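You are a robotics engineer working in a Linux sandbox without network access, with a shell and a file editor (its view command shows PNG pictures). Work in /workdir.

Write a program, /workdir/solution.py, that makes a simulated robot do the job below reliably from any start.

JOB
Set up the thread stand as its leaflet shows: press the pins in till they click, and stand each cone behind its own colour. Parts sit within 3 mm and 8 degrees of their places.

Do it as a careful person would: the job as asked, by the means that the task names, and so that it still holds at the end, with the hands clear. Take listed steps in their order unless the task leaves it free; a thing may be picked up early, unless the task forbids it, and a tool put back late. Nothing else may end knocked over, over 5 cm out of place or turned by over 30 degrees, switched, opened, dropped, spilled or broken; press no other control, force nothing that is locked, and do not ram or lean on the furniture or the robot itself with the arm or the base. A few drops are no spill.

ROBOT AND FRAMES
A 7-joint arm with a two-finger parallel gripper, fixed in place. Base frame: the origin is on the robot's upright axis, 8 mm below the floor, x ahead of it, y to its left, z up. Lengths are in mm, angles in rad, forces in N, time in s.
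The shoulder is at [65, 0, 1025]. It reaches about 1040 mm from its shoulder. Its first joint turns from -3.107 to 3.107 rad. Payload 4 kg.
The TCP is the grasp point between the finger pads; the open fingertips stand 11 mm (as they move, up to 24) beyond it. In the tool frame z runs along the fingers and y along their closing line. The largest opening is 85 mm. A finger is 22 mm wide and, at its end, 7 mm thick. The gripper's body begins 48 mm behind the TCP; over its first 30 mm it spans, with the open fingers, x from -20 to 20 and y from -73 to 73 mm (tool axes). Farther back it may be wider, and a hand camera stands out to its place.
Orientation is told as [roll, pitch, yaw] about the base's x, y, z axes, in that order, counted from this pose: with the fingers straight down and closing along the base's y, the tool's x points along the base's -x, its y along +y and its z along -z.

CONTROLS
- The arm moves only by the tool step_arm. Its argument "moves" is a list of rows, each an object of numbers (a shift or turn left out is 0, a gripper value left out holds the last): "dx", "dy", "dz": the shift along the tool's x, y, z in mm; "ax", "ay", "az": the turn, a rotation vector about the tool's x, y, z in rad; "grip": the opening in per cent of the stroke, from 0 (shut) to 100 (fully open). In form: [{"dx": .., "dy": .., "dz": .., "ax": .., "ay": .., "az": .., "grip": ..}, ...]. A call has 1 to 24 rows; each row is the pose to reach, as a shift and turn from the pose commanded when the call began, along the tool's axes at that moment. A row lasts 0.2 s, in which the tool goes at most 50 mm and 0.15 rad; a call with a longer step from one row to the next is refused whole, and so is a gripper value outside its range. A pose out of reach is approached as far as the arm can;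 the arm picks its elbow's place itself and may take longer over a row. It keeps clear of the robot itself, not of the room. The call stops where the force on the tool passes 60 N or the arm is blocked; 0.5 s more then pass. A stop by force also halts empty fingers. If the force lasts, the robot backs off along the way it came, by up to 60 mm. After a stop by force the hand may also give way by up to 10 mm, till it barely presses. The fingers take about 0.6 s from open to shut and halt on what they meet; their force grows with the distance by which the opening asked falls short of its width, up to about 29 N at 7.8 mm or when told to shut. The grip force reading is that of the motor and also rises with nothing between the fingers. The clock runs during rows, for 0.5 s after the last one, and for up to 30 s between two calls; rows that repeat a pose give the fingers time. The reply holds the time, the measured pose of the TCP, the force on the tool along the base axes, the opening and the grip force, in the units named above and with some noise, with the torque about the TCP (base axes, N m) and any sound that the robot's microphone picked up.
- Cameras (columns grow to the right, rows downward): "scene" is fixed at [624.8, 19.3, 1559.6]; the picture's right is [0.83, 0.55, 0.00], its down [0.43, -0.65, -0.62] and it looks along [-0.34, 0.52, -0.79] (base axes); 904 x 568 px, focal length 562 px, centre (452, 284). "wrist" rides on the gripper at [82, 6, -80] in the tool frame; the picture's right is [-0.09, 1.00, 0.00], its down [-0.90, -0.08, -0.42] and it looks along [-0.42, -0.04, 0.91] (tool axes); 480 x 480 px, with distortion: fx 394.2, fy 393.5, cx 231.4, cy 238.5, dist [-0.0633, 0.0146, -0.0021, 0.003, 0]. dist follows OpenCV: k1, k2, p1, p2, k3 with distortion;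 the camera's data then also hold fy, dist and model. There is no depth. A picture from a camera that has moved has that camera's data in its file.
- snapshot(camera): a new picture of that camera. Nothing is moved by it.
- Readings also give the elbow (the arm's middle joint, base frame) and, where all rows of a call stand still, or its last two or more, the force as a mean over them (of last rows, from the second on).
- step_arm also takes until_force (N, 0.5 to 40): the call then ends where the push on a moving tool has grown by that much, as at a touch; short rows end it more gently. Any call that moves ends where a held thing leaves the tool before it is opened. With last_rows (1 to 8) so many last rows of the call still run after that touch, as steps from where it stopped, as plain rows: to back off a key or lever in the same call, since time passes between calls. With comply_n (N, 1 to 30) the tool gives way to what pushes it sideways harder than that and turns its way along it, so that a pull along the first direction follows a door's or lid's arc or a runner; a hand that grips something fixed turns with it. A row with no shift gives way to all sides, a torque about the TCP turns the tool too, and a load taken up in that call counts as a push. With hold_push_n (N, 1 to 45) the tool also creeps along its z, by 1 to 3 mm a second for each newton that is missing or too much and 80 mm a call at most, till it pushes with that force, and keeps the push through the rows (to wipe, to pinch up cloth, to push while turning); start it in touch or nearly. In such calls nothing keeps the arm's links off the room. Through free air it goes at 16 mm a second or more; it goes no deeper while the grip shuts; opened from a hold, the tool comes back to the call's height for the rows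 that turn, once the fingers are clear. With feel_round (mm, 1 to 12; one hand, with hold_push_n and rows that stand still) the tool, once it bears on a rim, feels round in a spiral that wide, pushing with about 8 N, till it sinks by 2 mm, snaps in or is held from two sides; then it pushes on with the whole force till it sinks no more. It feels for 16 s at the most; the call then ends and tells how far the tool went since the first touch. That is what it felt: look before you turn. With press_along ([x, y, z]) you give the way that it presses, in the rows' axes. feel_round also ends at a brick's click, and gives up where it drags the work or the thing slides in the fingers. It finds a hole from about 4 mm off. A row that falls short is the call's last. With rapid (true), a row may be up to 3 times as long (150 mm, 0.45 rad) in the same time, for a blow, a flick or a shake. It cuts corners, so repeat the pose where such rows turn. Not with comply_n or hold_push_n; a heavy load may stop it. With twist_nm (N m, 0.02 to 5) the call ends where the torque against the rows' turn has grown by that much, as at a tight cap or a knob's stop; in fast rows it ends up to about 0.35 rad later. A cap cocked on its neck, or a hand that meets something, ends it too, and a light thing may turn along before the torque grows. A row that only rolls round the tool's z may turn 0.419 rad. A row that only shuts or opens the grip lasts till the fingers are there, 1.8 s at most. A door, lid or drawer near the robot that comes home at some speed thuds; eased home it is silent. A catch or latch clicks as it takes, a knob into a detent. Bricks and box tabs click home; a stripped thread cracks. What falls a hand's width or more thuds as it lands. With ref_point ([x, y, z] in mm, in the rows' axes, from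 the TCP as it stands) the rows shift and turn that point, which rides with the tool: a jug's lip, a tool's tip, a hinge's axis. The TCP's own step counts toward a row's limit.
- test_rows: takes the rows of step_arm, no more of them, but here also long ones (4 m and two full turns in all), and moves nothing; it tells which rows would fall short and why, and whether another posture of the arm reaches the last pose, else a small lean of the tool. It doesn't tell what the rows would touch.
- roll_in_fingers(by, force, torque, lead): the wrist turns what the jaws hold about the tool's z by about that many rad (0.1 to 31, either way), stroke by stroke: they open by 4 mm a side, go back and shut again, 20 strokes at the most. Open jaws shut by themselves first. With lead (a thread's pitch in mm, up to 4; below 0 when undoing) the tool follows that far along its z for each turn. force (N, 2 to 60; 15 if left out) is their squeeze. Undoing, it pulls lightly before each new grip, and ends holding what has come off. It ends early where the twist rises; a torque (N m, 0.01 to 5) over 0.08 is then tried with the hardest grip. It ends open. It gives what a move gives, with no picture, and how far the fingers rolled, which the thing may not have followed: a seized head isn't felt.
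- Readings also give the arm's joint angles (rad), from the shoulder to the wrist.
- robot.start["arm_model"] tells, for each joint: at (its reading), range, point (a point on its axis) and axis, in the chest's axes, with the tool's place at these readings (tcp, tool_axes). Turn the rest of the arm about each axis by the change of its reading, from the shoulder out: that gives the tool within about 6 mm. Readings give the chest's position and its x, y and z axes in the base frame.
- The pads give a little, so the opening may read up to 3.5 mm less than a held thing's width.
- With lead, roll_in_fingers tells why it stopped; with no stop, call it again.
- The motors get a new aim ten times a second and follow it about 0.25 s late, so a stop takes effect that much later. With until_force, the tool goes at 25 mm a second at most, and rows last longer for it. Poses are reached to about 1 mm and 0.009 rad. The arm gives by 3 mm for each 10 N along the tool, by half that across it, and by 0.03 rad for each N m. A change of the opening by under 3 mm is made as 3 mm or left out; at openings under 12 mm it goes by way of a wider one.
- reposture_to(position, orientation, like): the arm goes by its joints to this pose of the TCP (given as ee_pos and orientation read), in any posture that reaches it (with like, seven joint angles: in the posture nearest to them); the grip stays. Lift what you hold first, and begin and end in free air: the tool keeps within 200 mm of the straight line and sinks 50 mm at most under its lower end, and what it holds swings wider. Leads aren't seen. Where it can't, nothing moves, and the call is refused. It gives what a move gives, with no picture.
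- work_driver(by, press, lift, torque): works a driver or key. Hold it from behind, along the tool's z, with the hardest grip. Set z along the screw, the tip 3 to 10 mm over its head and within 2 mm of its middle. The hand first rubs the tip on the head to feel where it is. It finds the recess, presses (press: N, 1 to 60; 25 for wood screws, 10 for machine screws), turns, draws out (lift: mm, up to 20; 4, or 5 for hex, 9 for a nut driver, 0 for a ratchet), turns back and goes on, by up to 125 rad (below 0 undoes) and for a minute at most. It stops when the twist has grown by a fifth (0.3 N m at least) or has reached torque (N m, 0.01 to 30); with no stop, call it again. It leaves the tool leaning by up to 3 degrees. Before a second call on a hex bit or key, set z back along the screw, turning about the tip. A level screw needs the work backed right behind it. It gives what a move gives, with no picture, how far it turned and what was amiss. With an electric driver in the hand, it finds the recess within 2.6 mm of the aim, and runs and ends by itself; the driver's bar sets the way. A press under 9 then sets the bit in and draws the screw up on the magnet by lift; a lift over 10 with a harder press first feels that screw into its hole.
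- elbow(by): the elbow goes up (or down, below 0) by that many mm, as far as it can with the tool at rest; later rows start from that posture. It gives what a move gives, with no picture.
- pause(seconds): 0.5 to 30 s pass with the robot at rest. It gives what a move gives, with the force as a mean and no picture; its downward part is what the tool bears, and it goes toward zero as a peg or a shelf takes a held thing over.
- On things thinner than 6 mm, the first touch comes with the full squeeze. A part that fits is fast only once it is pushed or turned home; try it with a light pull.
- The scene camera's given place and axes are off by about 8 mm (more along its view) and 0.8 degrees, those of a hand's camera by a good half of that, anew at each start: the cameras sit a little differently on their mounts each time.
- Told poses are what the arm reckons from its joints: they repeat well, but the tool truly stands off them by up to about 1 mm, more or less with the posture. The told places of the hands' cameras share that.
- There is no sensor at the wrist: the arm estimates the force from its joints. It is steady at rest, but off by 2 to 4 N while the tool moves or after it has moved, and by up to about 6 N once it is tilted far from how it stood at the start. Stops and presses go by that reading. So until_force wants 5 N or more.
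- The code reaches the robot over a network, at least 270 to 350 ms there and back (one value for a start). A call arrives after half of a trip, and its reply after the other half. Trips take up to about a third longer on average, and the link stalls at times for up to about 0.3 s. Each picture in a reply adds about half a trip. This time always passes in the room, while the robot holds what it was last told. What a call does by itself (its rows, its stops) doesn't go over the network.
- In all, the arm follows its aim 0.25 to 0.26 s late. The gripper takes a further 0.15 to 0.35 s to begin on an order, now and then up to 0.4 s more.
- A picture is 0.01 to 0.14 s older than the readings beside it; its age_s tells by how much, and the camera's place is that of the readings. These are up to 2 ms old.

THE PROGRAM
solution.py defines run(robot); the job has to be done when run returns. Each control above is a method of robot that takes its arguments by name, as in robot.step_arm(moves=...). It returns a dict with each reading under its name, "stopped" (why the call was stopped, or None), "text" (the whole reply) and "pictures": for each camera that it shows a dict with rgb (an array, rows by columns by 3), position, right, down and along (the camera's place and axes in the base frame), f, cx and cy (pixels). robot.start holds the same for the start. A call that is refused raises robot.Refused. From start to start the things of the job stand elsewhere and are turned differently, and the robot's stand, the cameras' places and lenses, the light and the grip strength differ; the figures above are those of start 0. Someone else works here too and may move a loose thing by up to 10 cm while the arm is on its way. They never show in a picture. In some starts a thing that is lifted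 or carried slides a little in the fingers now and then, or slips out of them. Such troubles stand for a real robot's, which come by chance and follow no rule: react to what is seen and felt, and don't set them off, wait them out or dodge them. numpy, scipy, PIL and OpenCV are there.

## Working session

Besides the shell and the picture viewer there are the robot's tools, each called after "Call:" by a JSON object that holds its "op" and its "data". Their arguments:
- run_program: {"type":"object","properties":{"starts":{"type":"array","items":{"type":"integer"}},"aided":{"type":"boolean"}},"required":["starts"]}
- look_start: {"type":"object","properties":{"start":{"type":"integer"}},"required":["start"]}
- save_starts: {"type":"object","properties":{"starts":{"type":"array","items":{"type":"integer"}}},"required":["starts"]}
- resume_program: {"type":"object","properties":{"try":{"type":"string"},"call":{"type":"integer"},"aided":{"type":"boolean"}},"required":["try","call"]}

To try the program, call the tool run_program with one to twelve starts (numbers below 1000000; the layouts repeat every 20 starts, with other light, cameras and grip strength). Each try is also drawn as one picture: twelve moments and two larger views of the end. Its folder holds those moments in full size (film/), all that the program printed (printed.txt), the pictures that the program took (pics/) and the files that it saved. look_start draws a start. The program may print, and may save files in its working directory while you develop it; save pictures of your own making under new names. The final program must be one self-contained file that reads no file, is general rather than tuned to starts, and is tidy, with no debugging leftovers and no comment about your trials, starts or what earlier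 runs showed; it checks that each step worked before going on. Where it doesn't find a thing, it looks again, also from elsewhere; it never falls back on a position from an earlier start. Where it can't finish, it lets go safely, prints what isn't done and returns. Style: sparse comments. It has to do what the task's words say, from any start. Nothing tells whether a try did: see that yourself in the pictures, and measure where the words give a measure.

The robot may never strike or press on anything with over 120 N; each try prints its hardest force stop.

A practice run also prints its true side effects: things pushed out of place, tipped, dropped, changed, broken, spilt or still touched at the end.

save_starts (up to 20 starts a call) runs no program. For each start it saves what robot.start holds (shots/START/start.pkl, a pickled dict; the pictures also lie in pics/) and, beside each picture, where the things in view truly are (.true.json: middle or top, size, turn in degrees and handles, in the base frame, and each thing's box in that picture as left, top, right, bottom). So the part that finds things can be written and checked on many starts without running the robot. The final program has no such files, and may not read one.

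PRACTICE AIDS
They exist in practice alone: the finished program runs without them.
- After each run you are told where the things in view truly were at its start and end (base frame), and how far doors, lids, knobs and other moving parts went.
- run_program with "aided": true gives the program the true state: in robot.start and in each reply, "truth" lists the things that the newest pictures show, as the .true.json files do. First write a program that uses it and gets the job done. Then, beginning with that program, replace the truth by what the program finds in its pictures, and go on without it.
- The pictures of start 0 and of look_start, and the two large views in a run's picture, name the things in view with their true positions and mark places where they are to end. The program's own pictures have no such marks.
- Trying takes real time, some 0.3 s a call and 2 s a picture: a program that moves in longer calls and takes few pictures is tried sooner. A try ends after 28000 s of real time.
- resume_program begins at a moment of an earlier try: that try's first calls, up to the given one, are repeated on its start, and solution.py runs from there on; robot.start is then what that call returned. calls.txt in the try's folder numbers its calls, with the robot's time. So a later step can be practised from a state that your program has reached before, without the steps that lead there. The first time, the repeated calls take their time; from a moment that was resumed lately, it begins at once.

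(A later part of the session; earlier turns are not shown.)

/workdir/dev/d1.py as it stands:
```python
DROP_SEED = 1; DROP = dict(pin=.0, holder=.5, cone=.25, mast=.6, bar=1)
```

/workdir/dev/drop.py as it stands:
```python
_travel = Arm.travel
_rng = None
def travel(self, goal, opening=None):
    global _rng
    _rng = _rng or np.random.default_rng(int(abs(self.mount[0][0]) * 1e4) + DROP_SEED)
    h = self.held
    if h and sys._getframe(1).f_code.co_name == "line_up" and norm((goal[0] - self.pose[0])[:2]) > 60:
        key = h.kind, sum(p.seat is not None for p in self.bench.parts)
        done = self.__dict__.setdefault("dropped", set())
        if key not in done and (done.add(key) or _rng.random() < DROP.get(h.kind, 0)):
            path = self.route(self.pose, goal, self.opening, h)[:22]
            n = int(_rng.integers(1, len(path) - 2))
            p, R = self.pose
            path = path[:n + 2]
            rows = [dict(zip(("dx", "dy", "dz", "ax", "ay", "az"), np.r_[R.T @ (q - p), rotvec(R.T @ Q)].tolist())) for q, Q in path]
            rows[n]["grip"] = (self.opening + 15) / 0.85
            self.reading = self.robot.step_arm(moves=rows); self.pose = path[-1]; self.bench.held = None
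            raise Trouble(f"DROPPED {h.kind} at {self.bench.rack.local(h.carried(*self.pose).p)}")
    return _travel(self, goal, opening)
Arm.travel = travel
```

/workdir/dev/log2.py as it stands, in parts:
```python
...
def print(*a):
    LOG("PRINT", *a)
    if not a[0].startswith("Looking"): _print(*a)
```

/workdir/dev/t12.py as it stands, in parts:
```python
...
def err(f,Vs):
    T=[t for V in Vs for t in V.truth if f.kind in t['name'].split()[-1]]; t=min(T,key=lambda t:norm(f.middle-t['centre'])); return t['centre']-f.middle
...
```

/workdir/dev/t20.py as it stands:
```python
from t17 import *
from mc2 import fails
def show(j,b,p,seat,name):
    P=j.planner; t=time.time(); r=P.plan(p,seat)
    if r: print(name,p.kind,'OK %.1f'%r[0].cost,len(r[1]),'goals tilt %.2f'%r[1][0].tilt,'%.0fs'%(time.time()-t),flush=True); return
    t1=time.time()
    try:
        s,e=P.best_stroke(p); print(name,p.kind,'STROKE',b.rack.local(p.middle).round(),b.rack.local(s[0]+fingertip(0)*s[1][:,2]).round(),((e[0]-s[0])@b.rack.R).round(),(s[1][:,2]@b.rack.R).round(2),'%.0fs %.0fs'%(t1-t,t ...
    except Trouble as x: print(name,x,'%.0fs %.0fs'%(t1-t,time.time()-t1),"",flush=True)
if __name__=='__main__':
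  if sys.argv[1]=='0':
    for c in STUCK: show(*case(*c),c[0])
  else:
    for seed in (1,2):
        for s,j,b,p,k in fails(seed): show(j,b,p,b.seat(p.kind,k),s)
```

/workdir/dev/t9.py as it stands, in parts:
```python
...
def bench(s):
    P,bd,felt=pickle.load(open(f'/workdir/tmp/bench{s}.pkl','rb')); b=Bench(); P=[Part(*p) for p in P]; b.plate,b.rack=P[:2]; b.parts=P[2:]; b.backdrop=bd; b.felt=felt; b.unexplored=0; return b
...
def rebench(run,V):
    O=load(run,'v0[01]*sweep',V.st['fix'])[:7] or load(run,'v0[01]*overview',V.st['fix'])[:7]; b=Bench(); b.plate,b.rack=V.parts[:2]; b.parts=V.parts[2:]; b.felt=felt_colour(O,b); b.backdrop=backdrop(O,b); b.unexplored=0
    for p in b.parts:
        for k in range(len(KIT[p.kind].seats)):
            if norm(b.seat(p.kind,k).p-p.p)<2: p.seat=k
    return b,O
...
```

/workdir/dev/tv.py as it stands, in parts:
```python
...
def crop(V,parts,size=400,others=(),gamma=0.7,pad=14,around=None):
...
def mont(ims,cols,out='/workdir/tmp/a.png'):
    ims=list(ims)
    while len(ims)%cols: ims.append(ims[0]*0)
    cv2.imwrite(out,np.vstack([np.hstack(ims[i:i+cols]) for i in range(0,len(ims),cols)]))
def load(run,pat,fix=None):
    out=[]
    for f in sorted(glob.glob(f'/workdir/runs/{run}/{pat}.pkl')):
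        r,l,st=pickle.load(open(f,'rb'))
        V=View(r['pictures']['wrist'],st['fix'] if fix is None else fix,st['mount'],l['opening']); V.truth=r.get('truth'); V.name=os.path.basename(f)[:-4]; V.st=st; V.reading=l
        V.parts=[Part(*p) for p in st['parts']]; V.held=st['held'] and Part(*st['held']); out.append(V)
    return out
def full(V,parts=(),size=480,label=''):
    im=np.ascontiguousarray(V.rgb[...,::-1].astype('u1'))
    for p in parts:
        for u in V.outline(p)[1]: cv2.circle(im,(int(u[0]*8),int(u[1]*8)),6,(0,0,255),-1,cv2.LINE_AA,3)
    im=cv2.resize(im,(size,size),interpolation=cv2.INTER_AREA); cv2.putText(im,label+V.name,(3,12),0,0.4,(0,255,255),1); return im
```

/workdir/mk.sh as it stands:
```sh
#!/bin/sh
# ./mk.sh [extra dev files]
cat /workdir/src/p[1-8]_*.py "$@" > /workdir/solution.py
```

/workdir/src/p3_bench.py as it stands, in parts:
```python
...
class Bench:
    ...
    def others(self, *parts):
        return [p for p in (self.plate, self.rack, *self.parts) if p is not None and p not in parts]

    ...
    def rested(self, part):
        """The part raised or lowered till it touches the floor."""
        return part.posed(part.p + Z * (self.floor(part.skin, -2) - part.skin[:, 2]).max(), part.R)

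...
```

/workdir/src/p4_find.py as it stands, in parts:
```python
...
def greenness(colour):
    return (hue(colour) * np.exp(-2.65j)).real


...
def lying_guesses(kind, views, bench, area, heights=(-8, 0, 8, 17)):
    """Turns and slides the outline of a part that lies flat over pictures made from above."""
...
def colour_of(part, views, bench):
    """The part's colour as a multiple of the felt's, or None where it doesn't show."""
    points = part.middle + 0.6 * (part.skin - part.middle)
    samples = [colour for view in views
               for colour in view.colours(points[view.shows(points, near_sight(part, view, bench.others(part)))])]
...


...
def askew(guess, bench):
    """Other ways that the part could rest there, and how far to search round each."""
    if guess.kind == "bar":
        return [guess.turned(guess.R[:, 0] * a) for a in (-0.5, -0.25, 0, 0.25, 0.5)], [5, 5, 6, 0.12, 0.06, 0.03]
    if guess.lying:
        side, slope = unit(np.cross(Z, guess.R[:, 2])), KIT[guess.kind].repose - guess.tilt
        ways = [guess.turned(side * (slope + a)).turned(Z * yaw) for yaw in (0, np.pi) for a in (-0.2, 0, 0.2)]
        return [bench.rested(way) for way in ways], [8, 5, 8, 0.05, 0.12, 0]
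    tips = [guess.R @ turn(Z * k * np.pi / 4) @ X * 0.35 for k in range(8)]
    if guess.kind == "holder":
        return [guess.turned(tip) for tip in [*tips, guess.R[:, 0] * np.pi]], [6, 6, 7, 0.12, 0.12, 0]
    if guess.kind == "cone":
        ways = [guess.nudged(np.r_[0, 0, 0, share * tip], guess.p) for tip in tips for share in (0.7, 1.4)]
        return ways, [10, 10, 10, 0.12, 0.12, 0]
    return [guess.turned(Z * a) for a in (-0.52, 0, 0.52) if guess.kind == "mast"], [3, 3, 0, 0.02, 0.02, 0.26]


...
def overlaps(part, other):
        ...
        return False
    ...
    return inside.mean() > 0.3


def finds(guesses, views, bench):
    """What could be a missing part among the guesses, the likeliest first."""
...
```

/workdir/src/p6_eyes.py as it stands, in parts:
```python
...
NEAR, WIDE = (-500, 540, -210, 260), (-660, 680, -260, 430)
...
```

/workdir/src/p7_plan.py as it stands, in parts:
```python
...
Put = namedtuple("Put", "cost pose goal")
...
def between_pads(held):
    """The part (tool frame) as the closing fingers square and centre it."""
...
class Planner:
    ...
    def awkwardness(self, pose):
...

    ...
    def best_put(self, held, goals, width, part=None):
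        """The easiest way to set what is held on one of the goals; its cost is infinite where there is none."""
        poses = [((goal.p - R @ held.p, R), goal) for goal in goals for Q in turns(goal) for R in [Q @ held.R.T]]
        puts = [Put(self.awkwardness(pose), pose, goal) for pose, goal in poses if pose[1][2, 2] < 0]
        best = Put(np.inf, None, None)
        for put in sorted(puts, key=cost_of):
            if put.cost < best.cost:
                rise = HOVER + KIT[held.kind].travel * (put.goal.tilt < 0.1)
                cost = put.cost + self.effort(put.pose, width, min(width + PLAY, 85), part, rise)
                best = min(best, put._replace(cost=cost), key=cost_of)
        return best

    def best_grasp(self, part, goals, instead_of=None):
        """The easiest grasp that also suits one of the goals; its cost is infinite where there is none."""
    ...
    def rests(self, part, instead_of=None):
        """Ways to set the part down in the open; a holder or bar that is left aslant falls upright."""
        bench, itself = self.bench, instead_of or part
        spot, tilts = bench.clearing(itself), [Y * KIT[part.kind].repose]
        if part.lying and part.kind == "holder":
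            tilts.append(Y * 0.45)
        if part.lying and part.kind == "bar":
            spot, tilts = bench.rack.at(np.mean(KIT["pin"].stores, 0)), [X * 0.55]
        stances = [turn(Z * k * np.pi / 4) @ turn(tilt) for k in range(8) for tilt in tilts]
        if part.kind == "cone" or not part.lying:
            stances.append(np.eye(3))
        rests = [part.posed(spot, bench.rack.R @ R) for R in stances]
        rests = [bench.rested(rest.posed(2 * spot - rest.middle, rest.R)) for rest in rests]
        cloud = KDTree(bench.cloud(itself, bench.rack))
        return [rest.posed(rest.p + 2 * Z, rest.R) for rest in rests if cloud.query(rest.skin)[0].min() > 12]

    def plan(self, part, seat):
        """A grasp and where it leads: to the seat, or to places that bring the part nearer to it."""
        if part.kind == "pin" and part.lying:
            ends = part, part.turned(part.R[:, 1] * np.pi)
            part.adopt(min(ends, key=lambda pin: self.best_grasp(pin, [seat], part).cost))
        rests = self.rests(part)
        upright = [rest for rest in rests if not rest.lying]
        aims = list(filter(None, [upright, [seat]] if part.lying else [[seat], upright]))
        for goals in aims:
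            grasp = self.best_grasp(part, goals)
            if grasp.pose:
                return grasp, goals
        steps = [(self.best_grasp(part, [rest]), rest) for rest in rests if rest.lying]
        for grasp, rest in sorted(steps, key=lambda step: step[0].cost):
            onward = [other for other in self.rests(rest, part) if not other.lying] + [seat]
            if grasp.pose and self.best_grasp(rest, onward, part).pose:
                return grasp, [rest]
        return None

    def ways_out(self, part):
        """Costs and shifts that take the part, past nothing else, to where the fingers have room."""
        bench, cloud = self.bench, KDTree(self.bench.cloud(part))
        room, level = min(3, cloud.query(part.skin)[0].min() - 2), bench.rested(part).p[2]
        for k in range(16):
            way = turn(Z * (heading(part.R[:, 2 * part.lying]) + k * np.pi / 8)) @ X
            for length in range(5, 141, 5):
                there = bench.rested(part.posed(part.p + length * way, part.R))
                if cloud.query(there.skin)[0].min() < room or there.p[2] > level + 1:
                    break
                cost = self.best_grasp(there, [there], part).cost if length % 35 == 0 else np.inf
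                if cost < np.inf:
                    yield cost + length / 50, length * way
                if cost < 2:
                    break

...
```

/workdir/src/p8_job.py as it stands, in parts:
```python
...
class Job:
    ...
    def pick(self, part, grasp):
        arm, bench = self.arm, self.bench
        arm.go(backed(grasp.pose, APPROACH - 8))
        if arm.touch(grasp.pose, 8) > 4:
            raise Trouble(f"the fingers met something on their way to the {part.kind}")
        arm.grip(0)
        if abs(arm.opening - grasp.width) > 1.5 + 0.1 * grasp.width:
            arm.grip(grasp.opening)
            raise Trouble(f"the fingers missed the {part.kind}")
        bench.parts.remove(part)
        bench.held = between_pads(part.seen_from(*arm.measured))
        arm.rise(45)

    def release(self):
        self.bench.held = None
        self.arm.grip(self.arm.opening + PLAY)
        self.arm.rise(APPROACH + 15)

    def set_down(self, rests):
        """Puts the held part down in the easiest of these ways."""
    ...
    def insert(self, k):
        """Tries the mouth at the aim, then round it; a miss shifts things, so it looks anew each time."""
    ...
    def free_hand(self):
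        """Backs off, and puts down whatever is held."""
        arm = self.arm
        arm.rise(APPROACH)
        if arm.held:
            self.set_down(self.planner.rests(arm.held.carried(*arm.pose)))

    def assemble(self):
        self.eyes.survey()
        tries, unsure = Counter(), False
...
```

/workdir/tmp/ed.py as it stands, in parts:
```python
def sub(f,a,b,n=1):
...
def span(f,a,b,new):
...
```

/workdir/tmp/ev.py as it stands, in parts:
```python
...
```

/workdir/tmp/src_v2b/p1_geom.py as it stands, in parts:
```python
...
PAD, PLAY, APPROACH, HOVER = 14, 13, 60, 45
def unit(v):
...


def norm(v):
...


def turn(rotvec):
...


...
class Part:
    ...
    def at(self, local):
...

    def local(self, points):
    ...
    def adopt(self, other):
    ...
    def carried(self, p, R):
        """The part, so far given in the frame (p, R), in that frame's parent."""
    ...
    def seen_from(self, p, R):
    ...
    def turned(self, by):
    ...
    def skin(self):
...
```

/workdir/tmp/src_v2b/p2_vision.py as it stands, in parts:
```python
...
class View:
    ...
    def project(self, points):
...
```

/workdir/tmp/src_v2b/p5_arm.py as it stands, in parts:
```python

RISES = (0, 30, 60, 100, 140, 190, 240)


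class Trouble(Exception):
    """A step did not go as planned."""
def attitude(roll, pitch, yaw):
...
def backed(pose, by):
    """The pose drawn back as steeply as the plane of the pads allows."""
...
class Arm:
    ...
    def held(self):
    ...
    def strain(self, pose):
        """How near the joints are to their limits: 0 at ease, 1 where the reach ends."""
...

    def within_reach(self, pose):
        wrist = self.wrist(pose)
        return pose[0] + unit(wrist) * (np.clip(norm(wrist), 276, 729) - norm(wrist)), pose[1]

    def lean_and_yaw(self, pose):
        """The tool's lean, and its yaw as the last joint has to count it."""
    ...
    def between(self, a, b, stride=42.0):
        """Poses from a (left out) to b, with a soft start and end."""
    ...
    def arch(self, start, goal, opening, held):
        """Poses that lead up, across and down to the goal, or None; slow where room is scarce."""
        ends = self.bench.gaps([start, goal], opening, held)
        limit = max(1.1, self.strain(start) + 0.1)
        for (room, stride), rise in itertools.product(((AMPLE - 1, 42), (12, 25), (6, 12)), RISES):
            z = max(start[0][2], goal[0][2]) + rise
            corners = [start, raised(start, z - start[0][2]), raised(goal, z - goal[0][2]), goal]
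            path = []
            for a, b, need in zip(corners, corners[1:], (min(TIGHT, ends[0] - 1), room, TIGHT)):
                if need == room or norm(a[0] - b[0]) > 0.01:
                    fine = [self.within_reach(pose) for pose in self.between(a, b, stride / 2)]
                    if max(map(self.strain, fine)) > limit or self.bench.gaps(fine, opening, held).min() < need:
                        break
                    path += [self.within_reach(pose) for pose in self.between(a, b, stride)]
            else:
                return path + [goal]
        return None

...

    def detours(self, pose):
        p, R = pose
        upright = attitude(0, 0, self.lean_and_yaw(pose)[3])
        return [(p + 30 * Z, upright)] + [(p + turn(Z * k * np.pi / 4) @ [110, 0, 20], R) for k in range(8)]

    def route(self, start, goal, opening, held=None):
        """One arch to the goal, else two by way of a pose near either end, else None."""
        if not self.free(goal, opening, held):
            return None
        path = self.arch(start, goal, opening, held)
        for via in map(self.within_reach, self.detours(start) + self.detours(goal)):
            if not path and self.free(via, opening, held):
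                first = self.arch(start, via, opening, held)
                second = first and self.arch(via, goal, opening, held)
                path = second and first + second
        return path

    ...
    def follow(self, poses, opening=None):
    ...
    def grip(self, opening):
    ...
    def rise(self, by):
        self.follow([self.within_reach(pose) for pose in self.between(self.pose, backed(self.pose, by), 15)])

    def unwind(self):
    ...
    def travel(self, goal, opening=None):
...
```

```bash
cd /workdir && grep -n "v038" -A14 runs/027_start211/log.txt | cut -c1-250; cd dev; cat > t24.py <<'EOF'
from t12 import *
ims=[]
V=load('027_start211','v038*')[0]; p=min((p for p in V.parts if p.kind=='holder'),key=lambda p:norm(p.p-V.tool[0])); print(p.middle,p.R[:,2],[ (t['centre'],t['tilt'],t['yaw']) for t in V.truth if 'holder' in t['name']]); ims.append(full(V,[p],400))
for run,a in (('027_start213',69),('027_start218',100),('027_start216',123)):
    V=load(run,'v%03d*'%a)[0]; ims.append(full(V,[V.parts[0],V.held.carried(*V.tool)],400))
mont(ims,4)
EOF
python t24.py
```

```text
361:v038_install
362-     fit check_seated holder score 0.56 dmid [ 0.22  0.19 -0.57] tilt 0.5
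363-INSTALL holder 2 cpu 109
364-  PLAN cost 2.97 w 24.7/39.7 toolz [-0.33 -0.39 -0.86] uv [227.55 -53.47  13.16] REST holder [447.59 322.99 760.72] s0.58 tilt 26 axis [ 0.32 -0.29  0.9 ]
365-   follow<travel<travel 19  t380.8 p[437.0, 301.2, 826.9] o[0.002, -0.54, -2.271] e[ 0.37  0.35 -0.28] F[-1.3, 0.4, -0.9] w40.0 j [ 0.78  1.03  0.13  1.03 -0.01  1.61  0.19]  
366-v039_check_loose
367-     fit check_loose holder score 0.61 mid [430.25 293.97 751.84] dfoot [-1.49 -0.86 -0.57] dtop [-1.25 -1.02 -0.26] tilt 96.4
368-   follow<go<pick 2  t382.5 p[435.7, 300.0, 818.6] o[-0.004, -0.531, -2.275] e[ 0.51  0.25 -0.25] F[0.2, 1.1, 0.3] w40.0 j [ 0.77  1.03  0.12  1.05 -0.02  1.58  0.19]  
369-   touch<pick<install 15 {'until_force': 8} t386.2 p[435.8, 300.0, 766.4] o[-0.004, -0.531, -2.275] e[ 0.59  0.26 -0.45] F[-0.2, 1.1, -0.2] w40.0 j [ 0.77  1.11  0.12  1.07 -0.02  1.49  0.18]  
370-   grip<pick<install 3  t388.1 p[435.8, 300.1, 766.4] o[0.002, -0.527, -2.279] e[ 0.59  0.36 -0.45] F[-0.9, 1.2, -0.8] w28.8 j [ 0.77  1.11  0.12  1.07 -0.02  1.49  0.18]  
371-   grip<pick<install 3  t389.9 p[435.8, 300.0, 766.4] o[0.002, -0.527, -2.279] e[ 0.59  0.26 -0.45] F[-0.9, 1.1, -0.9] w40.0 j [ 0.77  1.11  0.12  1.07 -0.02  1.49  0.18]  
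372-PRINT Looking again: the fingers missed the holder.
373-   follow<rise<free_hand 5  t391.7 p[435.5, 300.1, 827.4] o[0.002, -0.525, -2.279] e[0.31 0.34 0.55] F[-1.1, -0.1, -3.6] w39.6 j [ 0.77  1.02  0.12  1.06 -0.01  1.59  0.18]  
374-PRINT Looking again: the table cannot be looked over.
375-   follow<rise<free_hand 6  t423.7 p[435.2, 300.3, 886.6] o[0.002, -0.527, -2.279] e[-0.04  0.41 -0.41] F[-1.4, 0.4, -2.6] w40.0 j [0.77 0.95 0.11 1.   0.   1.71 0.19]  
[229.73 529.77 770.93] [0. 0. 1.] [([276.0, 489.0, 771.0], 0, -133.0), ([230.0, 531.0, 771.0], 0, -124.0), ([495.0, 239.0, 754.0], 0, 4.0), ([432.0, 295.0, 752.0], 97, -40.0)]
```

View /workdir/tmp/a.png

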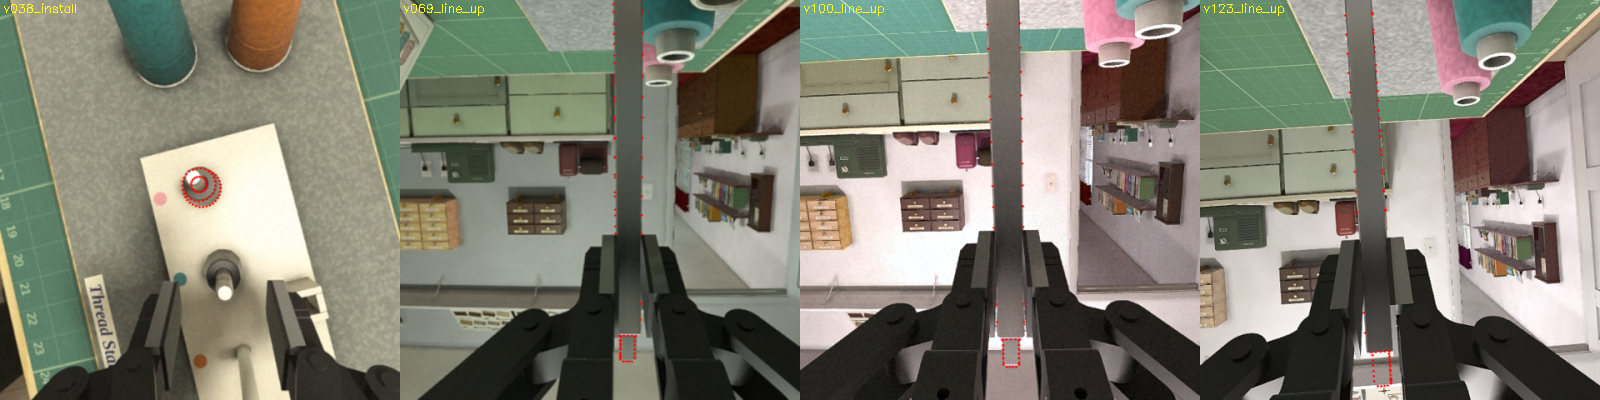

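```bash
cd /workdir && python - <<'EOF'
import sys; sys.path.insert(0,'/workdir/tmp')
from ed import *
f='src/p5_arm.py'
sub(f,'''    def within_reach(self, pose):
        wrist = self.wrist(pose)
        return pose[0] + unit(wrist) * (np.clip(norm(wrist), 276, 729) - norm(wrist)), pose[1]
''','''    def within_reach(self, pose, reach=EASY_REACH):
        wrist = self.wrist(pose)
        return pose[0] + unit(wrist) * (np.clip(norm(wrist), 276, reach) - norm(wrist)), pose[1]
''')
sub(f,'''RISES = (0, 30, 60, 100, 140, 190, 240)
''','''RISES = (0, 30, 60, 100, 140, 190, 240)
EASY_REACH, FULL_REACH = 721, 730
''')
sub(f,'''        limit = max(1.1, self.strain(start) + 0.1)
''','''        limit = max(1.08, self.strain(start) + 0.1)
        reach = max(EASY_REACH, norm(self.wrist(start)), norm(self.wrist(goal)))
''')
sub(f,'fine = [self.within_reach(pose) for','fine = [self.within_reach(pose, reach) for')
sub(f,'path += [self.within_reach(pose) for','path += [self.within_reach(pose, reach) for')
sub(f,'''        self.follow([self.within_reach(pose) for pose in self.between(self.pose, backed(self.pose, by), 15)])
''','''        column = self.between(self.pose, backed(self.pose, by), 15)
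        self.follow([self.within_reach(pose, FULL_REACH) for pose in column])
''')
sub(f,'''    def detours(self, pose):
        p, R = pose
        upright = attitude(0, 0, self.lean_and_yaw(pose)[3])
        return [(p + 30 * Z, upright)] + [(p + turn(Z * k * np.pi / 4) @ [110, 0, 20], R) for k in range(8)]
''','''    def straightened(self, pose):
        return self.within_reach((pose[0] + 30 * Z, attitude(0, 0, self.lean_and_yaw(pose)[3])))

    def detours(self, pose):
        aside = [(pose[0] + turn(Z * k * np.pi / 4) @ [110, 0, 20], pose[1]) for k in range(8)]
        return [self.straightened(pose), *map(self.within_reach, aside)]
''')
sub(f,'for via in map(self.within_reach, self.detours(start) + self.detours(goal)):','for via in self.detours(start) + self.detours(goal):')
f='src/p8_job.py'
sub(f,'''            self.set_down(self.planner.rests(arm.held.carried(*arm.pose)))
''','''            self.set_down(self.planner.rests(arm.held.carried(*arm.pose)))
        with contextlib.suppress(Trouble):
            arm.travel(arm.straightened(arm.pose))
''')
sub(f,'''        if abs(arm.opening - grasp.width) > 1.5 + 0.1 * grasp.width:
            arm.grip(grasp.opening)
            raise Trouble(f"the fingers missed the {part.kind}")
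        bench.parts.remove(part)
        bench.held = between_pads(part.seen_from(*arm.measured))
''','''        held = between_pads(part.seen_from(*arm.measured))
        if not 0.9 * grasp.width - 1.5 < arm.opening < np.ptp(held.skin[:, 1]) + 2.5:
            arm.grip(grasp.opening)
            raise Trouble(f"the fingers missed the {part.kind}")
        bench.parts.remove(part)
        bench.held = held
''')
f='src/p7_plan.py'
sub(f,'if part.kind == "cone" or not part.lying:','if part.kind in ("cone", "mast") or not part.lying:')
span(f,'    def plan(self','    def ways_out','''    def next_goals(self, part, seat, instead_of=None):
        """What lies flat is first stood up in the open; only a pin leaves its seat in the camera's view."""
        if part.lying and part.kind != "pin":
            return [rest for rest in self.rests(part, instead_of) if not rest.lying]
        return [seat]

    def plan(self, part, seat):
        """A grasp and where it leads: onward, or to a place from which another grasp does."""
        if part.kind == "pin" and part.lying:
            ends = part, part.turned(part.R[:, 1] * np.pi)
            part.adopt(min(ends, key=lambda pin: self.best_grasp(pin, [seat], part).cost))
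        goals = self.next_goals(part, seat)
        grasp = self.best_grasp(part, goals)
        if grasp.pose:
            return grasp, goals
        steps = [(self.best_grasp(part, [rest]), rest) for rest in self.rests(part)]
        steps = [(grasp.cost + self.best_grasp(rest, self.next_goals(rest, seat, part), part).cost, grasp, [rest])
                 for grasp, rest in steps if grasp.pose]
        cost, *best = min(steps, key=cost_of, default=[np.inf])
        return best if cost < np.inf else None

''')
sub(f,'''        puts = [Put(self.awkwardness(pose), pose, goal) for pose, goal in poses if pose[1][2, 2] < 0]
''','''        eye, camera = self.arm.mount
        blind = held.kind == "pin" and unit(held.at(-HOVER * Z) - eye) @ camera[:, 2] < 0.87
        puts = [Put(self.awkwardness(pose), pose, goal) for pose, goal in poses
                if pose[1][2, 2] < 0.01 and (goal.lying or not blind)]
''')
sub('src/p4_find.py','''        return [bench.rested(way) for way in ways], [8, 5, 8, 0.05, 0.12, 0]
''','''        return [bench.rested(way) for way in ways], [5, 6, 5 + guess.shape.height / 10, 0.05, 0.12, 0]
''')
EOF
grep -n "holder2\|DROPPED" runs/027_start206/log.txt | head; python tmp/ev.py 027_start203 14 | cut -c1-200;  grep -n "REST NONE" -A12 runs/027_start216/log.txt | cut -c1-170 | tail -13
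```

```text
251:PRINT Looking again: DROPPED holder at [ 128.58 -160.98  121.72].
#0 pin 0
  v031 HOLD SLID fit check_held pin score 0.41 [0.34 0. 68] -> [0.74 0.09 70] axis [-0. -0. -1.] -> [-0.01 0. -1. ] [506, 357, 857] tilt 0 yaw -38 truth-mine [0.23 -2.12 1.41] #1 pin 1 #2 pin 2 #3 pin
  v038 P DROPPED holder at [164 124 118].
  v048 INSPECT holder [651 105 771] s0.76 tilt 0 => holder [651 105 771] s0.51 tilt 0 tilt 0 truth-mine [-0.64 -0.44 -1.69] #5 holder 0 #6 holder 1 #7 holder 2 #8 holder 3
  v057 PLAN cost 3.39 w 26/41 toolz [-0.24 0.22 -0.95] uv [417 117 15 ] #9 cone 1 #10 cone 2 #11 cone 3 #12 cone 0
  v070 P DROPPED cone at [-98 -13 163].
  v087 INSPECT cone [777 602 782] s0.38 tilt 102 => cone [778 601 782 ] s0.17 tilt 107 tilt 0 truth-mine [-269 -309 44 ]
  v090 INSPECT cone [810 570 783] s0.34 tilt 111 => cone [816 572 770] s0.21 tilt 95 tilt 0 truth-mine [-307 -280 56]
  v093 INSPECT cone [730 603 776] s0.22 tilt 104 => cone [732 611 770] s0.14 tilt 95 tilt 0 truth-mine [-223 -319 56]
  v103 INSPECT cone [813 824 774] s0.33 tilt 102 => cone [814 822 776] s0.28 tilt 89 tilt 0 truth-mine [-305 -530 50]
  v106 INSPECT cone [926 -90 770] s0.28 tilt 96 => cone [926 -94 770] s0.19 tilt 96 tilt 0 truth-mine [-411 257 56]
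  v109 INSPECT cone [896 496 776] s0.19 tilt 104 => cone [893 500 779] s0.18 tilt 104 tilt 0 truth-mine [-384 -208 47] #13 cone 0
  v109 PLAN REST NONE cone [814 822 776] s0.28 tilt 89 axis [1. 0.05 0.02] [-556 319 20]
  v109 P the hand cannot get at the cone.
2011-   grip<look<sweep 3  t2024.6 p[82.8, 684.0, 1033.2] o[-0.199, 0.503, -2.335] e[-0.36 -0.18  0.76] F[-0.6, -2.6, -0.9] w84.8 j [ 1.72  0.58  0.16  1.24  0.15  0.83 -
2012-v214_sweep
2013-   follow<travel<travel 7  t2027.3 p[208.9, 683.1, 1045.3] o[0.0, 0.304, -2.332] e[-0.46 -0.23 -0.03] F[-2.7, -2.4, -0.9] w84.8 j [ 1.47  0.82  0.13  0.65  0.07  1.4
2014-v215_sweep
2015-   follow<travel<travel 6  t2029.9 p[297.8, 558.5, 1045.8] o[0.0, 0.305, -2.332] e[-0.6  -0.27  0.47] F[0.2, -1.0, -2.6] w84.8 j [ 1.29  0.52  0.1   1.2   0.07  1.14
2016-v216_sweep
2017-   follow<travel<travel 7  t2032.7 p[426.5, 488.8, 1045.4] o[-0.002, 0.302, -2.336] e[0.25 0.57 0.07] F[-0.4, -0.7, -3.0] w84.8 j [ 0.99  0.52  0.08  1.21 -0.01  1.1
2018-v217_sweep
--
2037:  PLAN REST NONE mast [142.32 746.7  750.89] s0.64 tilt 88 axis [0.69 0.73 0.03] [-258.44    3.02    6.16]
2038-PRINT Looking again: the hand cannot get at the mast.
2039-   follow<rise<free_hand 5  t2097.2 p[93.1, 684.0, 890.4] o[-0.003, 0.332, 0.094] e[-0.36 -0.89 -0.16] F[-1.1, -0.7, -2.6] w48.1 j [ 1.33  1.23 -0.36  0.33  0.01  1.
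2040-PRINT Stopped: too many tries. Not in place: 1 x mast, 1 x bar.
```

```bash
cd /workdir && cat > dev/only.py <<'EOF'
_empty = Job.empty_seats
Job.empty_seats = lambda self: [s for s in _empty(self) if s[0] in ONLY]
Job.review = lambda self: None
EOF
sed -i 's/n = int(_rng.integers(1, len(path) - 2))/n = int(_rng.random() ** 1.7 * (len(path) - 3))/' dev/drop.py
echo 'DROP_SEED = 2; DROP = dict(mast=1, bar=1); ONLY = ("mast", "bar")' > dev/d1.py; ./mk.sh dev/log.py dev/log2.py dev/drop.py dev/only.py dev/d1.py; python -c "import solution"; rm -f log.txt; cd dev; OMP_NUM_THREADS=1 python t20.py 0
```

```text
025_start203 holder OK 3.5 1 goals tilt 0.00 0s
025_start201 holder OK 3.2 1 goals tilt 1.69 33s
025_start211 holder OK 1.0 1 goals tilt 1.69 35s
025_start213 mast STROKE [-50.  66.   6.] [63. 70.  6.] [-75.   2.   0.] [-0.01 -0.33 -0.95] 2s 70s
```

Call:
{"op": "run_program", "data": {"starts": [220,221,222,224,225,227], "aided": true}}

```text
start 220: the program ran to its end; ended at 1389 s after 390 calls; force stops 0; side effects: none; picture: runs/028_start220/film.png
truly, at the start (base frame, mm): cone holder middle [179.0, 503.0, 770.0], turned -151.0 degrees; pink thread cone middle [90.0, 840.0, 807.0], turned 155.0 degrees; cone holder middle [305.0, 661.0, 770.0], turned 97.0 degrees; teal thread cone middle [101.0, 687.0, 807.0], turned 127.0 degrees; cone holder middle [574.0, 471.0, 766.0], turned 94.0 degrees; orange thread cone middle [179.0, 741.0, 807.0], turned 145.0 degrees; cone holder middle [531.0, 372.0, 770.0], turned 50.0 degrees; purple thread cone middle [29.0, 745.0, 807.0], turned -81.0 degrees; square mast middle [588.0, 346.0, 842.0], turned -28.0 degrees; guide bar middle [438.0, 275.0, 768.0], turned -4.0 degrees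; cone pin middle [466.0, 496.0, 793.0], turned 55.0 degrees; cone pin middle [498.0, 465.0, 793.0], turned 26.0 degrees; cone pin middle [529.0, 434.0, 793.0], turned -31.0 degrees; cone pin middle [561.0, 402.0, 793.0], turned 9.0 degrees
truly, at the end (base frame, mm): cone holder middle [179.0, 504.0, 770.0], turned -151.0 degrees; pink thread cone middle [90.0, 840.0, 807.0], turned 155.0 degrees; cone holder middle [305.0, 661.0, 770.0], turned 97.0 degrees; teal thread cone middle [100.0, 687.0, 807.0], turned 127.0 degrees; cone holder middle [574.0, 471.0, 766.0], turned 94.0 degrees; orange thread cone middle [179.0, 741.0, 807.0], turned 145.0 degrees; cone holder middle [531.0, 371.0, 770.0], turned 50.0 degrees; purple thread cone middle [28.0, 745.0, 807.0], turned -81.0 degrees; square mast middle [308.0, 587.0, 859.0], turned 45.0 degrees; guide bar middle [449.0, 178.0, 757.0], turned 128.0 degrees; cone pin middle [466.0, 496.0, 793.0], turned 55.0 degrees; cone pin middle [497.0, 465.0, 793.0], turned 26.0 degrees; cone pin middle [529.0, 433.0, 793.0], turned -31.0 degrees; cone pin middle [560.0, 402.0, 793.0], turned 9.0 degrees
Stopped: too many tries. Not in place: 1 x bar.

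start 221: the program ran to its end; ended at 827 s after 246 calls; force stops 0; side effects: none; picture: runs/028_start221/film.png
truly, at the start (base frame, mm): cone holder middle [418.0, 557.0, 760.0], turned 44.0 degrees; pink thread cone middle [153.0, 740.0, 806.0], turned 163.0 degrees; cone holder middle [440.0, 485.0, 767.0], turned 132.0 degrees; teal thread cone middle [151.0, 551.0, 806.0], turned 37.0 degrees; cone holder middle [636.0, 327.0, 764.0], turned -2.0 degrees; orange thread cone middle [231.0, 650.0, 806.0], turned -70.0 degrees; cone holder middle [493.0, 101.0, 767.0], turned -104.0 degrees; purple thread cone middle [68.0, 670.0, 806.0], turned -99.0 degrees; square mast middle [650.0, 226.0, 842.0], turned -43.0 degrees; guide bar middle [589.0, 222.0, 766.0], turned -40.0 degrees; cone pin middle [513.0, 367.0, 791.0], turned -26.0 degrees; cone pin middle [545.0, 334.0, 791.0], turned 137.0 degrees; cone pin middle [577.0, 301.0, 791.0], turned -142.0 degrees; cone pin middle [609.0, 268.0, 791.0], turned 10.0 degrees; thread stand base middle [325.0, 438.0, 775.0], turned -46.0 degrees; thread stand project board middle [325.0, 438.0, 763.0], turned -46.0 degrees
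truly, at the end (base frame, mm): cone holder middle [418.0, 557.0, 760.0], turned 44.0 degrees; pink thread cone middle [153.0, 740.0, 806.0], turned 163.0 degrees; cone holder middle [440.0, 485.0, 767.0], turned 132.0 degrees; teal thread cone middle [151.0, 551.0, 806.0], turned 37.0 degrees; cone holder middle [636.0, 327.0, 764.0], turned -2.0 degrees; orange thread cone middle [231.0, 650.0, 806.0], turned -70.0 degrees; cone holder middle [493.0, 101.0, 767.0], turned -104.0 degrees; purple thread cone middle [68.0, 670.0, 806.0], turned -99.0 degrees; square mast middle [352.0, 465.0, 859.0], turned 44.0 degrees; guide bar middle [545.0, 294.0, 766.0], turned -43.0 degrees; cone pin middle [513.0, 367.0, 791.0], turned -26.0 degrees; cone pin middle [545.0, 334.0, 791.0], turned 137.0 degrees; cone pin middle [577.0, 301.0, 791.0], turned -142.0 degrees; cone pin middle [609.0, 268.0, 791.0], turned 10.0 degrees
Stopped: too many tries. Not in place: 1 x bar.

start 222: the program ran to its end; ended at 646 s after 216 calls; force stops 0; side effects: none; picture: runs/028_start222/film.png
truly, at the start (base frame, mm): cone holder middle [584.0, 214.0, 761.0], turned -6.0 degrees; pink thread cone middle [152.0, 842.0, 807.0], turned -175.0 degrees; cone holder middle [490.0, 534.0, 761.0], turned -162.0 degrees; teal thread cone middle [112.0, 688.0, 807.0], turned 150.0 degrees; cone holder middle [398.0, 196.0, 769.0], turned 33.0 degrees; orange thread cone middle [232.0, 770.0, 807.0], turned -5.0 degrees; cone holder middle [522.0, 330.0, 769.0], turned -79.0 degrees; purple thread cone middle [73.0, 780.0, 807.0], turned 43.0 degrees; square mast middle [587.0, 324.0, 844.0], turned 124.0 degrees; guide bar middle [396.0, 269.0, 767.0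], turned -53.0 degrees; cone pin middle [468.0, 456.0, 793.0], turned -88.0 degrees; cone pin middle [497.0, 419.0, 793.0], turned -150.0 degrees; cone pin middle [526.0, 383.0, 793.0], turned -127.0 degrees; cone pin middle [554.0, 347.0, 793.0], turned 93.0 degrees; thread stand project board middle [287.0, 546.0, 765.0], turned -52.0 degrees; thread stand base middle [287.0, 546.0, 776.0], turned -52.0 degrees
truly, at the end (base frame, mm): cone holder middle [584.0, 214.0, 761.0], turned -6.0 degrees; pink thread cone middle [152.0, 842.0, 807.0], turned -175.0 degrees; cone holder middle [490.0, 534.0, 761.0], turned -162.0 degrees; teal thread cone middle [112.0, 688.0, 807.0], turned 150.0 degrees; cone holder middle [398.0, 196.0, 769.0], turned 33.0 degrees; orange thread cone middle [232.0, 770.0, 807.0], turned -5.0 degrees; cone holder middle [522.0, 330.0, 769.0], turned -79.0 degrees; purple thread cone middle [73.0, 780.0, 807.0], turned 43.0 degrees; square mast middle [317.0, 570.0, 861.0], turned -142.0 degrees; guide bar middle [396.0, 269.0, 767.0], turned -53.0 degrees; cone pin middle [468.0, 456.0, 793.0], turned -88.0 degrees; cone pin middle [497.0, 419.0, 793.0], turned -150.0 degrees; cone pin middle [526.0, 383.0, 793.0], turned -127.0 degrees; cone pin middle [554.0, 347.0, 793.0], turned 93.0 degrees
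Stopped: too many tries. Not in place: 1 x bar.

start 224: the program ran to its end; ended at 341 s after 121 calls; force stops 0; side effects: none; picture: runs/028_start224/film.png
truly, at the start (base frame, mm): cone holder middle [232.0, 424.0, 752.0], turned 153.0 degrees; pink thread cone middle [139.0, 826.0, 797.0], turned 174.0 degrees; cone holder middle [481.0, 428.0, 759.0], turned 76.0 degrees; teal thread cone middle [159.0, 665.0, 797.0], turned -142.0 degrees; cone holder middle [611.0, 268.0, 755.0], turned 8.0 degrees; orange thread cone middle [230.0, 739.0, 797.0], turned 177.0 degrees; cone holder middle [472.0, 203.0, 756.0], turned 153.0 degrees; purple thread cone middle [78.0, 767.0, 797.0], turned -33.0 degrees; square mast middle [621.0, 335.0, 832.0], turned 135.0 degrees; guide bar middle [471.0, 292.0, 758.0], turned -29.0 degrees; cone pin middle [498.0, 495.0, 783.0], turned -21.0 degrees; cone pin middle [530.0, 463.0, 783.0], turned 115.0 degrees; cone pin middle [562.0, 432.0, 783.0], turned -35.0 degrees; cone pin middle [593.0, 400.0, 783.0], turned -29.0 degrees
truly, at the end (base frame, mm): cone holder middle [232.0, 424.0, 752.0], turned 153.0 degrees; pink thread cone middle [139.0, 826.0, 797.0], turned 174.0 degrees; cone holder middle [481.0, 428.0, 759.0], turned 76.0 degrees; teal thread cone middle [159.0, 665.0, 797.0], turned -142.0 degrees; cone holder middle [611.0, 268.0, 755.0], turned 8.0 degrees; orange thread cone middle [230.0, 739.0, 797.0], turned 177.0 degrees; cone holder middle [472.0, 203.0, 756.0], turned 153.0 degrees; purple thread cone middle [78.0, 767.0, 797.0], turned -33.0 degrees; square mast middle [340.0, 588.0, 849.0], turned 135.0 degrees; guide bar middle [339.0, 588.0, 934.0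], turned -45.0 degrees; cone pin middle [498.0, 495.0, 783.0], turned -21.0 degrees; cone pin middle [530.0, 463.0, 783.0], turned 115.0 degrees; cone pin middle [562.0, 432.0, 783.0], turned -35.0 degrees; cone pin middle [593.0, 400.0, 783.0], turned -29.0 degrees; thread stand base middle [313.0, 561.0, 767.0], turned -45.0 degrees; thread stand project board middle [313.0, 561.0, 756.0], turned -45.0 degrees
The thread stand is set up.

start 225: the program ran to its end; ended at 371 s after 146 calls; force stops 0; side effects: none; picture: runs/028_start225/film.png
truly, at the start (base frame, mm): cone holder middle [135.0, 491.0, 768.0], turned 7.0 degrees; pink thread cone middle [47.0, 778.0, 806.0], turned -140.0 degrees; cone holder middle [473.0, 511.0, 768.0], turned 24.0 degrees; teal thread cone middle [75.0, 599.0, 806.0], turned 54.0 degrees; cone holder middle [467.0, 283.0, 768.0], turned -12.0 degrees; orange thread cone middle [161.0, 697.0, 806.0], turned 103.0 degrees; cone holder middle [538.0, 255.0, 768.0], turned -170.0 degrees; purple thread cone middle [-6.0, 684.0, 806.0], turned 141.0 degrees; square mast middle [593.0, 317.0, 842.0], turned 127.0 degrees; guide bar middle [440.0, 207.0, 766.0], turned -64.0 degrees; cone pin middle [459.0, 466.0, 792.0], turned -66.0 degrees; cone pin middle [494.0, 437.0, 792.0], turned -113.0 degrees; cone pin middle [529.0, 407.0, 792.0], turned -146.0 degrees; cone pin middle [564.0, 378.0, 792.0], turned -79.0 degrees; thread stand base middle [266.0, 518.0, 775.0], turned -40.0 degrees; thread stand project board middle [266.0, 518.0, 764.0], turned -40.0 degrees
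truly, at the end (base frame, mm): cone holder middle [135.0, 491.0, 768.0], turned 7.0 degrees; pink thread cone middle [47.0, 778.0, 806.0], turned -140.0 degrees; cone holder middle [473.0, 511.0, 768.0], turned 24.0 degrees; teal thread cone middle [75.0, 599.0, 806.0], turned 54.0 degrees; cone holder middle [467.0, 283.0, 768.0], turned -12.0 degrees; orange thread cone middle [161.0, 697.0, 806.0], turned 103.0 degrees; cone holder middle [538.0, 255.0, 768.0], turned -170.0 degrees; purple thread cone middle [-6.0, 684.0, 806.0], turned 141.0 degrees; square mast middle [290.0, 547.0, 859.0], turned 140.0 degrees; guide bar middle [290.0, 547.0, 945.0], turned -40.0 degrees; cone pin middle [459.0, 466.0, 792.0], turned -66.0 degrees; cone pin middle [494.0, 437.0, 792.0], turned -113.0 degrees; cone pin middle [529.0, 407.0, 792.0], turned -146.0 degrees; cone pin middle [564.0, 378.0, 792.0], turned -79.0 degrees; thread stand base middle [266.0, 518.0, 775.0], turned -40.0 degrees; thread stand project board middle [266.0, 518.0, 764.0], turned -40.0 degrees
The thread stand is set up.

start 227: the program ran to its end; ended at 388 s after 140 calls; force stops 0; side effects: none; picture: runs/028_start227/film.png
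truly, at the start (base frame, mm): cone holder middle [163.0, 483.0, 764.0], turned 46.0 degrees; pink thread cone middle [129.0, 826.0, 804.0], turned 162.0 degrees; cone holder middle [347.0, 366.0, 764.0], turned 57.0 degrees; teal thread cone middle [105.0, 651.0, 804.0], turned -24.0 degrees; cone holder middle [561.0, 332.0, 764.0], turned 33.0 degrees; orange thread cone middle [206.0, 720.0, 804.0], turned -130.0 degrees; cone holder middle [577.0, 205.0, 764.0], turned 132.0 degrees; purple thread cone middle [42.0, 749.0, 804.0], turned -20.0 degrees; square mast middle [651.0, 311.0, 842.0], turned -47.0 degrees; guide bar middle [495.0, 212.0, 763.0], turned 95.0 degrees; cone pin middle [508.0, 456.0, 789.0], turned -50.0 degrees; cone pin middle [542.0, 422.0, 789.0], turned -120.0 degrees; cone pin middle [575.0, 388.0, 789.0], turned 63.0 degrees; cone pin middle [609.0, 354.0, 789.0], turned 121.0 degrees; thread stand base middle [313.0, 529.0, 772.0], turned -45.0 degrees; thread stand project board middle [312.0, 528.0, 760.0], turned -45.0 degrees
truly, at the end (base frame, mm): cone holder middle [163.0, 483.0, 764.0], turned 46.0 degrees; pink thread cone middle [129.0, 826.0, 804.0], turned 162.0 degrees; cone holder middle [347.0, 366.0, 764.0], turned 57.0 degrees; teal thread cone middle [105.0, 651.0, 804.0], turned -24.0 degrees; cone holder middle [561.0, 332.0, 764.0], turned 33.0 degrees; orange thread cone middle [206.0, 720.0, 804.0], turned -130.0 degrees; cone holder middle [577.0, 205.0, 764.0], turned 132.0 degrees; purple thread cone middle [42.0, 749.0, 804.0], turned -20.0 degrees; square mast middle [341.0, 556.0, 860.0], turned 135.0 degrees; guide bar middle [341.0, 556.0, 950.0], turned 134.0 degrees; cone pin middle [508.0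, 456.0, 789.0], turned -50.0 degrees; cone pin middle [542.0, 422.0, 789.0], turned -120.0 degrees; cone pin middle [575.0, 388.0, 789.0], turned 63.0 degrees; cone pin middle [609.0, 354.0, 789.0], turned 121.0 degrees; thread stand base middle [313.0, 529.0, 772.0], turned -45.0 degrees; thread stand project board middle [312.0, 528.0, 760.0], turned -45.0 degrees
The thread stand is set up.
```

```bash
cd /workdir && for s in 220 221 222 224 225 227; do echo == $s; python tmp/ev.py 028_start$s 11 | cut -c1-190; done
```

```text
== 220
#0 mast 0
  v013 P DROPPED mast at [276 55 129].
  v023 INSPECT mast [499 423 841 ] s0.65 tilt 0 => mast [499 422 841 ] s0.59 tilt 0 tilt 0 truth-mine [-0.1 0.03 0.6 ] #1 mast 0 #2 bar 0
  v027 P DROPPED bar at [333 -101 233].
  v037 INSPECT bar [434 240 762] s0.64 tilt 81 => bar [434 241 763 ] s0.59 tilt 82 tilt 90 truth-mine [0.62 -4.15 0.6 ] #3 bar 0
  v037 PLAN REST NONE bar [434 241 763 ] s0.59 tilt 82 axis [0.03 -0.99 0.14] [359 -130 8.54]
  v040 INSPECT bar [459 217 764] s0.59 tilt 82 => bar [456 219 771] s0.12 tilt 99 tilt 90 truth-mine [-9.87 7.55 -7.69]
  v040 PLAN REST NONE bar [456 219 771] s0.12 tilt 99 axis [0.08 -0.98 -0.15] [393 -129 17]
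  v040 P the fingers met something beside the bar.
  v050 INSPECT bar [443 230 763] s0.66 tilt 88 => bar [444 231 764] s0.59 tilt 90 tilt 90 truth-mine [2.09 -4.54 -0.14] #4 bar 0
  v050 PLAN REST NONE bar [444 231 764] s0.59 tilt 90 axis [0.6 -0.8 0. ] [374 -129 9.34]
== 221
#0 mast 0
  v013 P DROPPED mast at [396 88 125].
  v023 INSPECT mast [580 159 771] s0.60 tilt 100 => mast [580 159 771] s0.53 tilt 100 tilt 100 truth-mine [-0.64 -1.23 0.83]
  v026 INSPECT bar [567 237 759] s0.61 tilt 2 => bar [568 238 759] s0.56 tilt 3 tilt 0 truth-mine [-0.37 -1.04 6.92] #1 mast 0
  v026 PLAN cost 3.92 w 11/35 toolz [0.24 0.46 -0.86] uv [395 -12 19 ] REST mast [477 200 843] s0.53 tilt 0 axis [0. 0. 1.]
  v031 INSPECT mast [477 200 841] s0.53 tilt 0 => mast [476 202 840] s0.58 tilt 0 tilt 0 truth-mine [-0.28 -0.58 1.19] #2 mast 0 #3 bar 0
  v034 PLAN cost 4.14 w 17/25 toolz [-0.46 0.48 -0.74] uv [327 35 7.08]
  v035 P the bar slipped out of the fingers. ~I #4 bar 0 ~P
  v046 P the fingers met something on their way to the bar.
  v056 INSPECT bar [544 295 759] s0.65 tilt 1 => bar [545 295 759] s0.58 tilt 1 tilt 0 truth-mine [-0.08 -1.57 6.56] #5 bar 0
  v056 PLAN REST NONE bar [545 295 759] s0.58 tilt 1 axis [-0.01 -0.02 1. ] [267 59 7.45]
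== 222
#0 mast 0
  v013 P DROPPED mast at [132 54 124 ].
  v023 INSPECT mast [351 481 777] s0.55 tilt 90 => mast [351 480 777] s0.58 tilt 90 tilt 90 truth-mine [0.27 0.55 -0.51] #1 mast 0
  v023 PLAN cost 3.55 w 11/26 toolz [0.6 -0.29 -0.74] uv [95 9.7 24] REST mast [391 321 845] s0.58 tilt 0 axis [0. 0. 1.]
  v025 HOLD SLID fit check_held mast score 0.63 [62 0. 83] -> [60 -0.09 96] axis [-0.74 -0. -0.67] -> [-0.73 -0. -0.69] [352, 481, 823] tilt 90 yaw -116 truth-mine [-5.82 1.97 8
  v028 INSPECT mast [391 321 843] s0.58 tilt 0 => mast [394 318 843] s0.27 tilt 0 tilt 0 truth-mine [3.31 -5.12 0.08] #2 mast 0 #3 bar 0
  v033 PLAN REST NONE bar [28 877 758] s0.56 tilt 34 axis [0.3 -0.47 0.83] [-435 2.03 4.31]
  v033 P the hand cannot get at the bar. #4 bar 0 ~P ~P #5 bar 0
  v047 PLAN REST NONE bar [30 875 763] s0.58 tilt 31 axis [0.22 -0.46 0.86] [-431 2.33 9.38] ~P #6 bar 0 ~P ~P #7 bar 0 ~P ~P #8 bar 0 ~P ~P #9 bar 0 ~P ~P #10 bar 0 ~P ~P
  v082 P Stopped: too many tries. Not in place: 1 x bar.
== 224
#0 mast 0
  v013 P DROPPED mast at [403 61 128].
  v023 INSPECT mast [622 334 831] s0.64 tilt 0 => mast [622 334 830] s0.62 tilt 0 tilt 0 truth-mine [-0.38 -0.11 1.18] #1 mast 0 #2 bar 0
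  v026 PLAN cost 2.97 w 16/31 toolz [-0.21 0.12 -0.97] uv [322 -84 8.26]
  v027 P DROPPED bar at [323 -85 191].
  v037 INSPECT bar [471 291 751] s0.67 tilt 1 => bar [471 291 751] s0.62 tilt 3 tilt 0 truth-mine [-0.7 0.25 6.66] #3 bar 0
  v040 P The thread stand is set up.
== 225
#0 mast 0
  v013 P DROPPED mast at [397 59 106].
  v023 INSPECT mast [591 318 841] s0.64 tilt 0 => mast [591 317 841] s0.62 tilt 0 tilt 0 truth-mine [0.09 0.11 0.23] #1 mast 0 #2 bar 0
  v027 P DROPPED bar at [330 -123 252].
  v037 INSPECT bar [426 202 760] s0.60 tilt 6 => bar [427 202 758 ] s0.64 tilt 10 tilt 11 truth-mine [-1.19 -1.29 7.6 ] #3 bar 0
  v044 P The thread stand is set up.
== 227
#0 mast 0
  v013 P DROPPED mast at [42 41 121].
  v023 INSPECT mast [303 545 772] s0.43 tilt 90 => mast [302 546 772] s0.53 tilt 90 tilt 90 truth-mine [0.05 -0.59 0.25] #1 mast 0
  v023 PLAN cost 4.25 w 11/26 toolz [0.27 -0.3 -0.91] uv [-20 4.72 23] REST mast [460 380 843] s0.53 tilt 0 axis [0. 0. 1.]
  v028 INSPECT mast [460 380 841] s0.53 tilt 0 => mast [461 378 841 ] s0.60 tilt 0 tilt 0 truth-mine [-0.19 0.09 0.7 ] #2 mast 0 #3 bar 0
  v032 P DROPPED bar at [356 -92 106 ].
  v042 INSPECT bar [490 210 756] s0.67 tilt 2 => bar [490 210 756] s0.60 tilt 0 tilt 0 truth-mine [-0.54 -0.08 6.65] #4 bar 0
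  v045 P The thread stand is set up.
```

```bash
cd /workdir/dev && cat > t25.py <<'EOF'
from t12 import *
run='028_start222'; V=load(run,'v013*')[0]; b,O=rebench(run,V); b.parts=[p for p in b.parts if p.kind!='bar']
G=lying_guesses('bar',O,b,NEAR)
print([(b.rack.local(g.middle).round()) for g in G[:8]])
F=finds(G,O,b)
for f in F: c=colour_of(f,O,b); print(b.rack.local(f.middle).round(),'%.2f t%.0f'%(f.score,np.degrees(f.tilt)),c,'green %.3f'%greenness(c),any(overlaps(f,o) for o in b.others()),err(f,O).round())
T=min(F,key=lambda f:norm(err(f,O)))
ims=[]
for f in (F[0],T):
    Vs=sorted(O,key=lambda V:norm(V.project(f.middle)-[240,200]))[:2]; ims+=[crop(V,[f],400,pad=25) for V in Vs]
mont(ims,4)
EOF
OMP_NUM_THREADS=1 python t25.py
```

```text
[array([296., -90.,   7.]), array([278., -89.,   7.]), array([-430.,  -31.,    7.]), array([-430.,  -45.,    7.]), array([-430.,    5.,    7.]), array([172., 146.,  -1.]), array([ 36., -46.,  25.]), array([ 344., -183.,   -1.])]
[-433.    5.    8.] 0.56 t29 [0.6  0.85 0.68] green 0.096 False [ 364. -608.    5.]
[-433.  -28.    7.] 0.55 t28 [0.59 0.84 0.68] green 0.099 False [ 388. -589.    6.]
[296. -90.   7.] 0.55 t1 [0.8  0.95 0.87] green 0.048 False [-0. -0.  6.]
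[-435.  -44.    6.] 0.54 t35 [0.58 0.84 0.67] green 0.101 False [ 402. -581.    7.]
[-433.  103.   12.] 0.47 t46 [0.63 0.91 0.73] green 0.104 False [ 289. -667.    1.]
[172. 147.  -6.] 0.40 t14 [0.58 0.79 0.64] green 0.086 False [-106. -235.   19.]
[278. -90.   6.] 0.34 t1 [0.81 0.95 0.88] green 0.044 False [ 10. -13.   7.]
```

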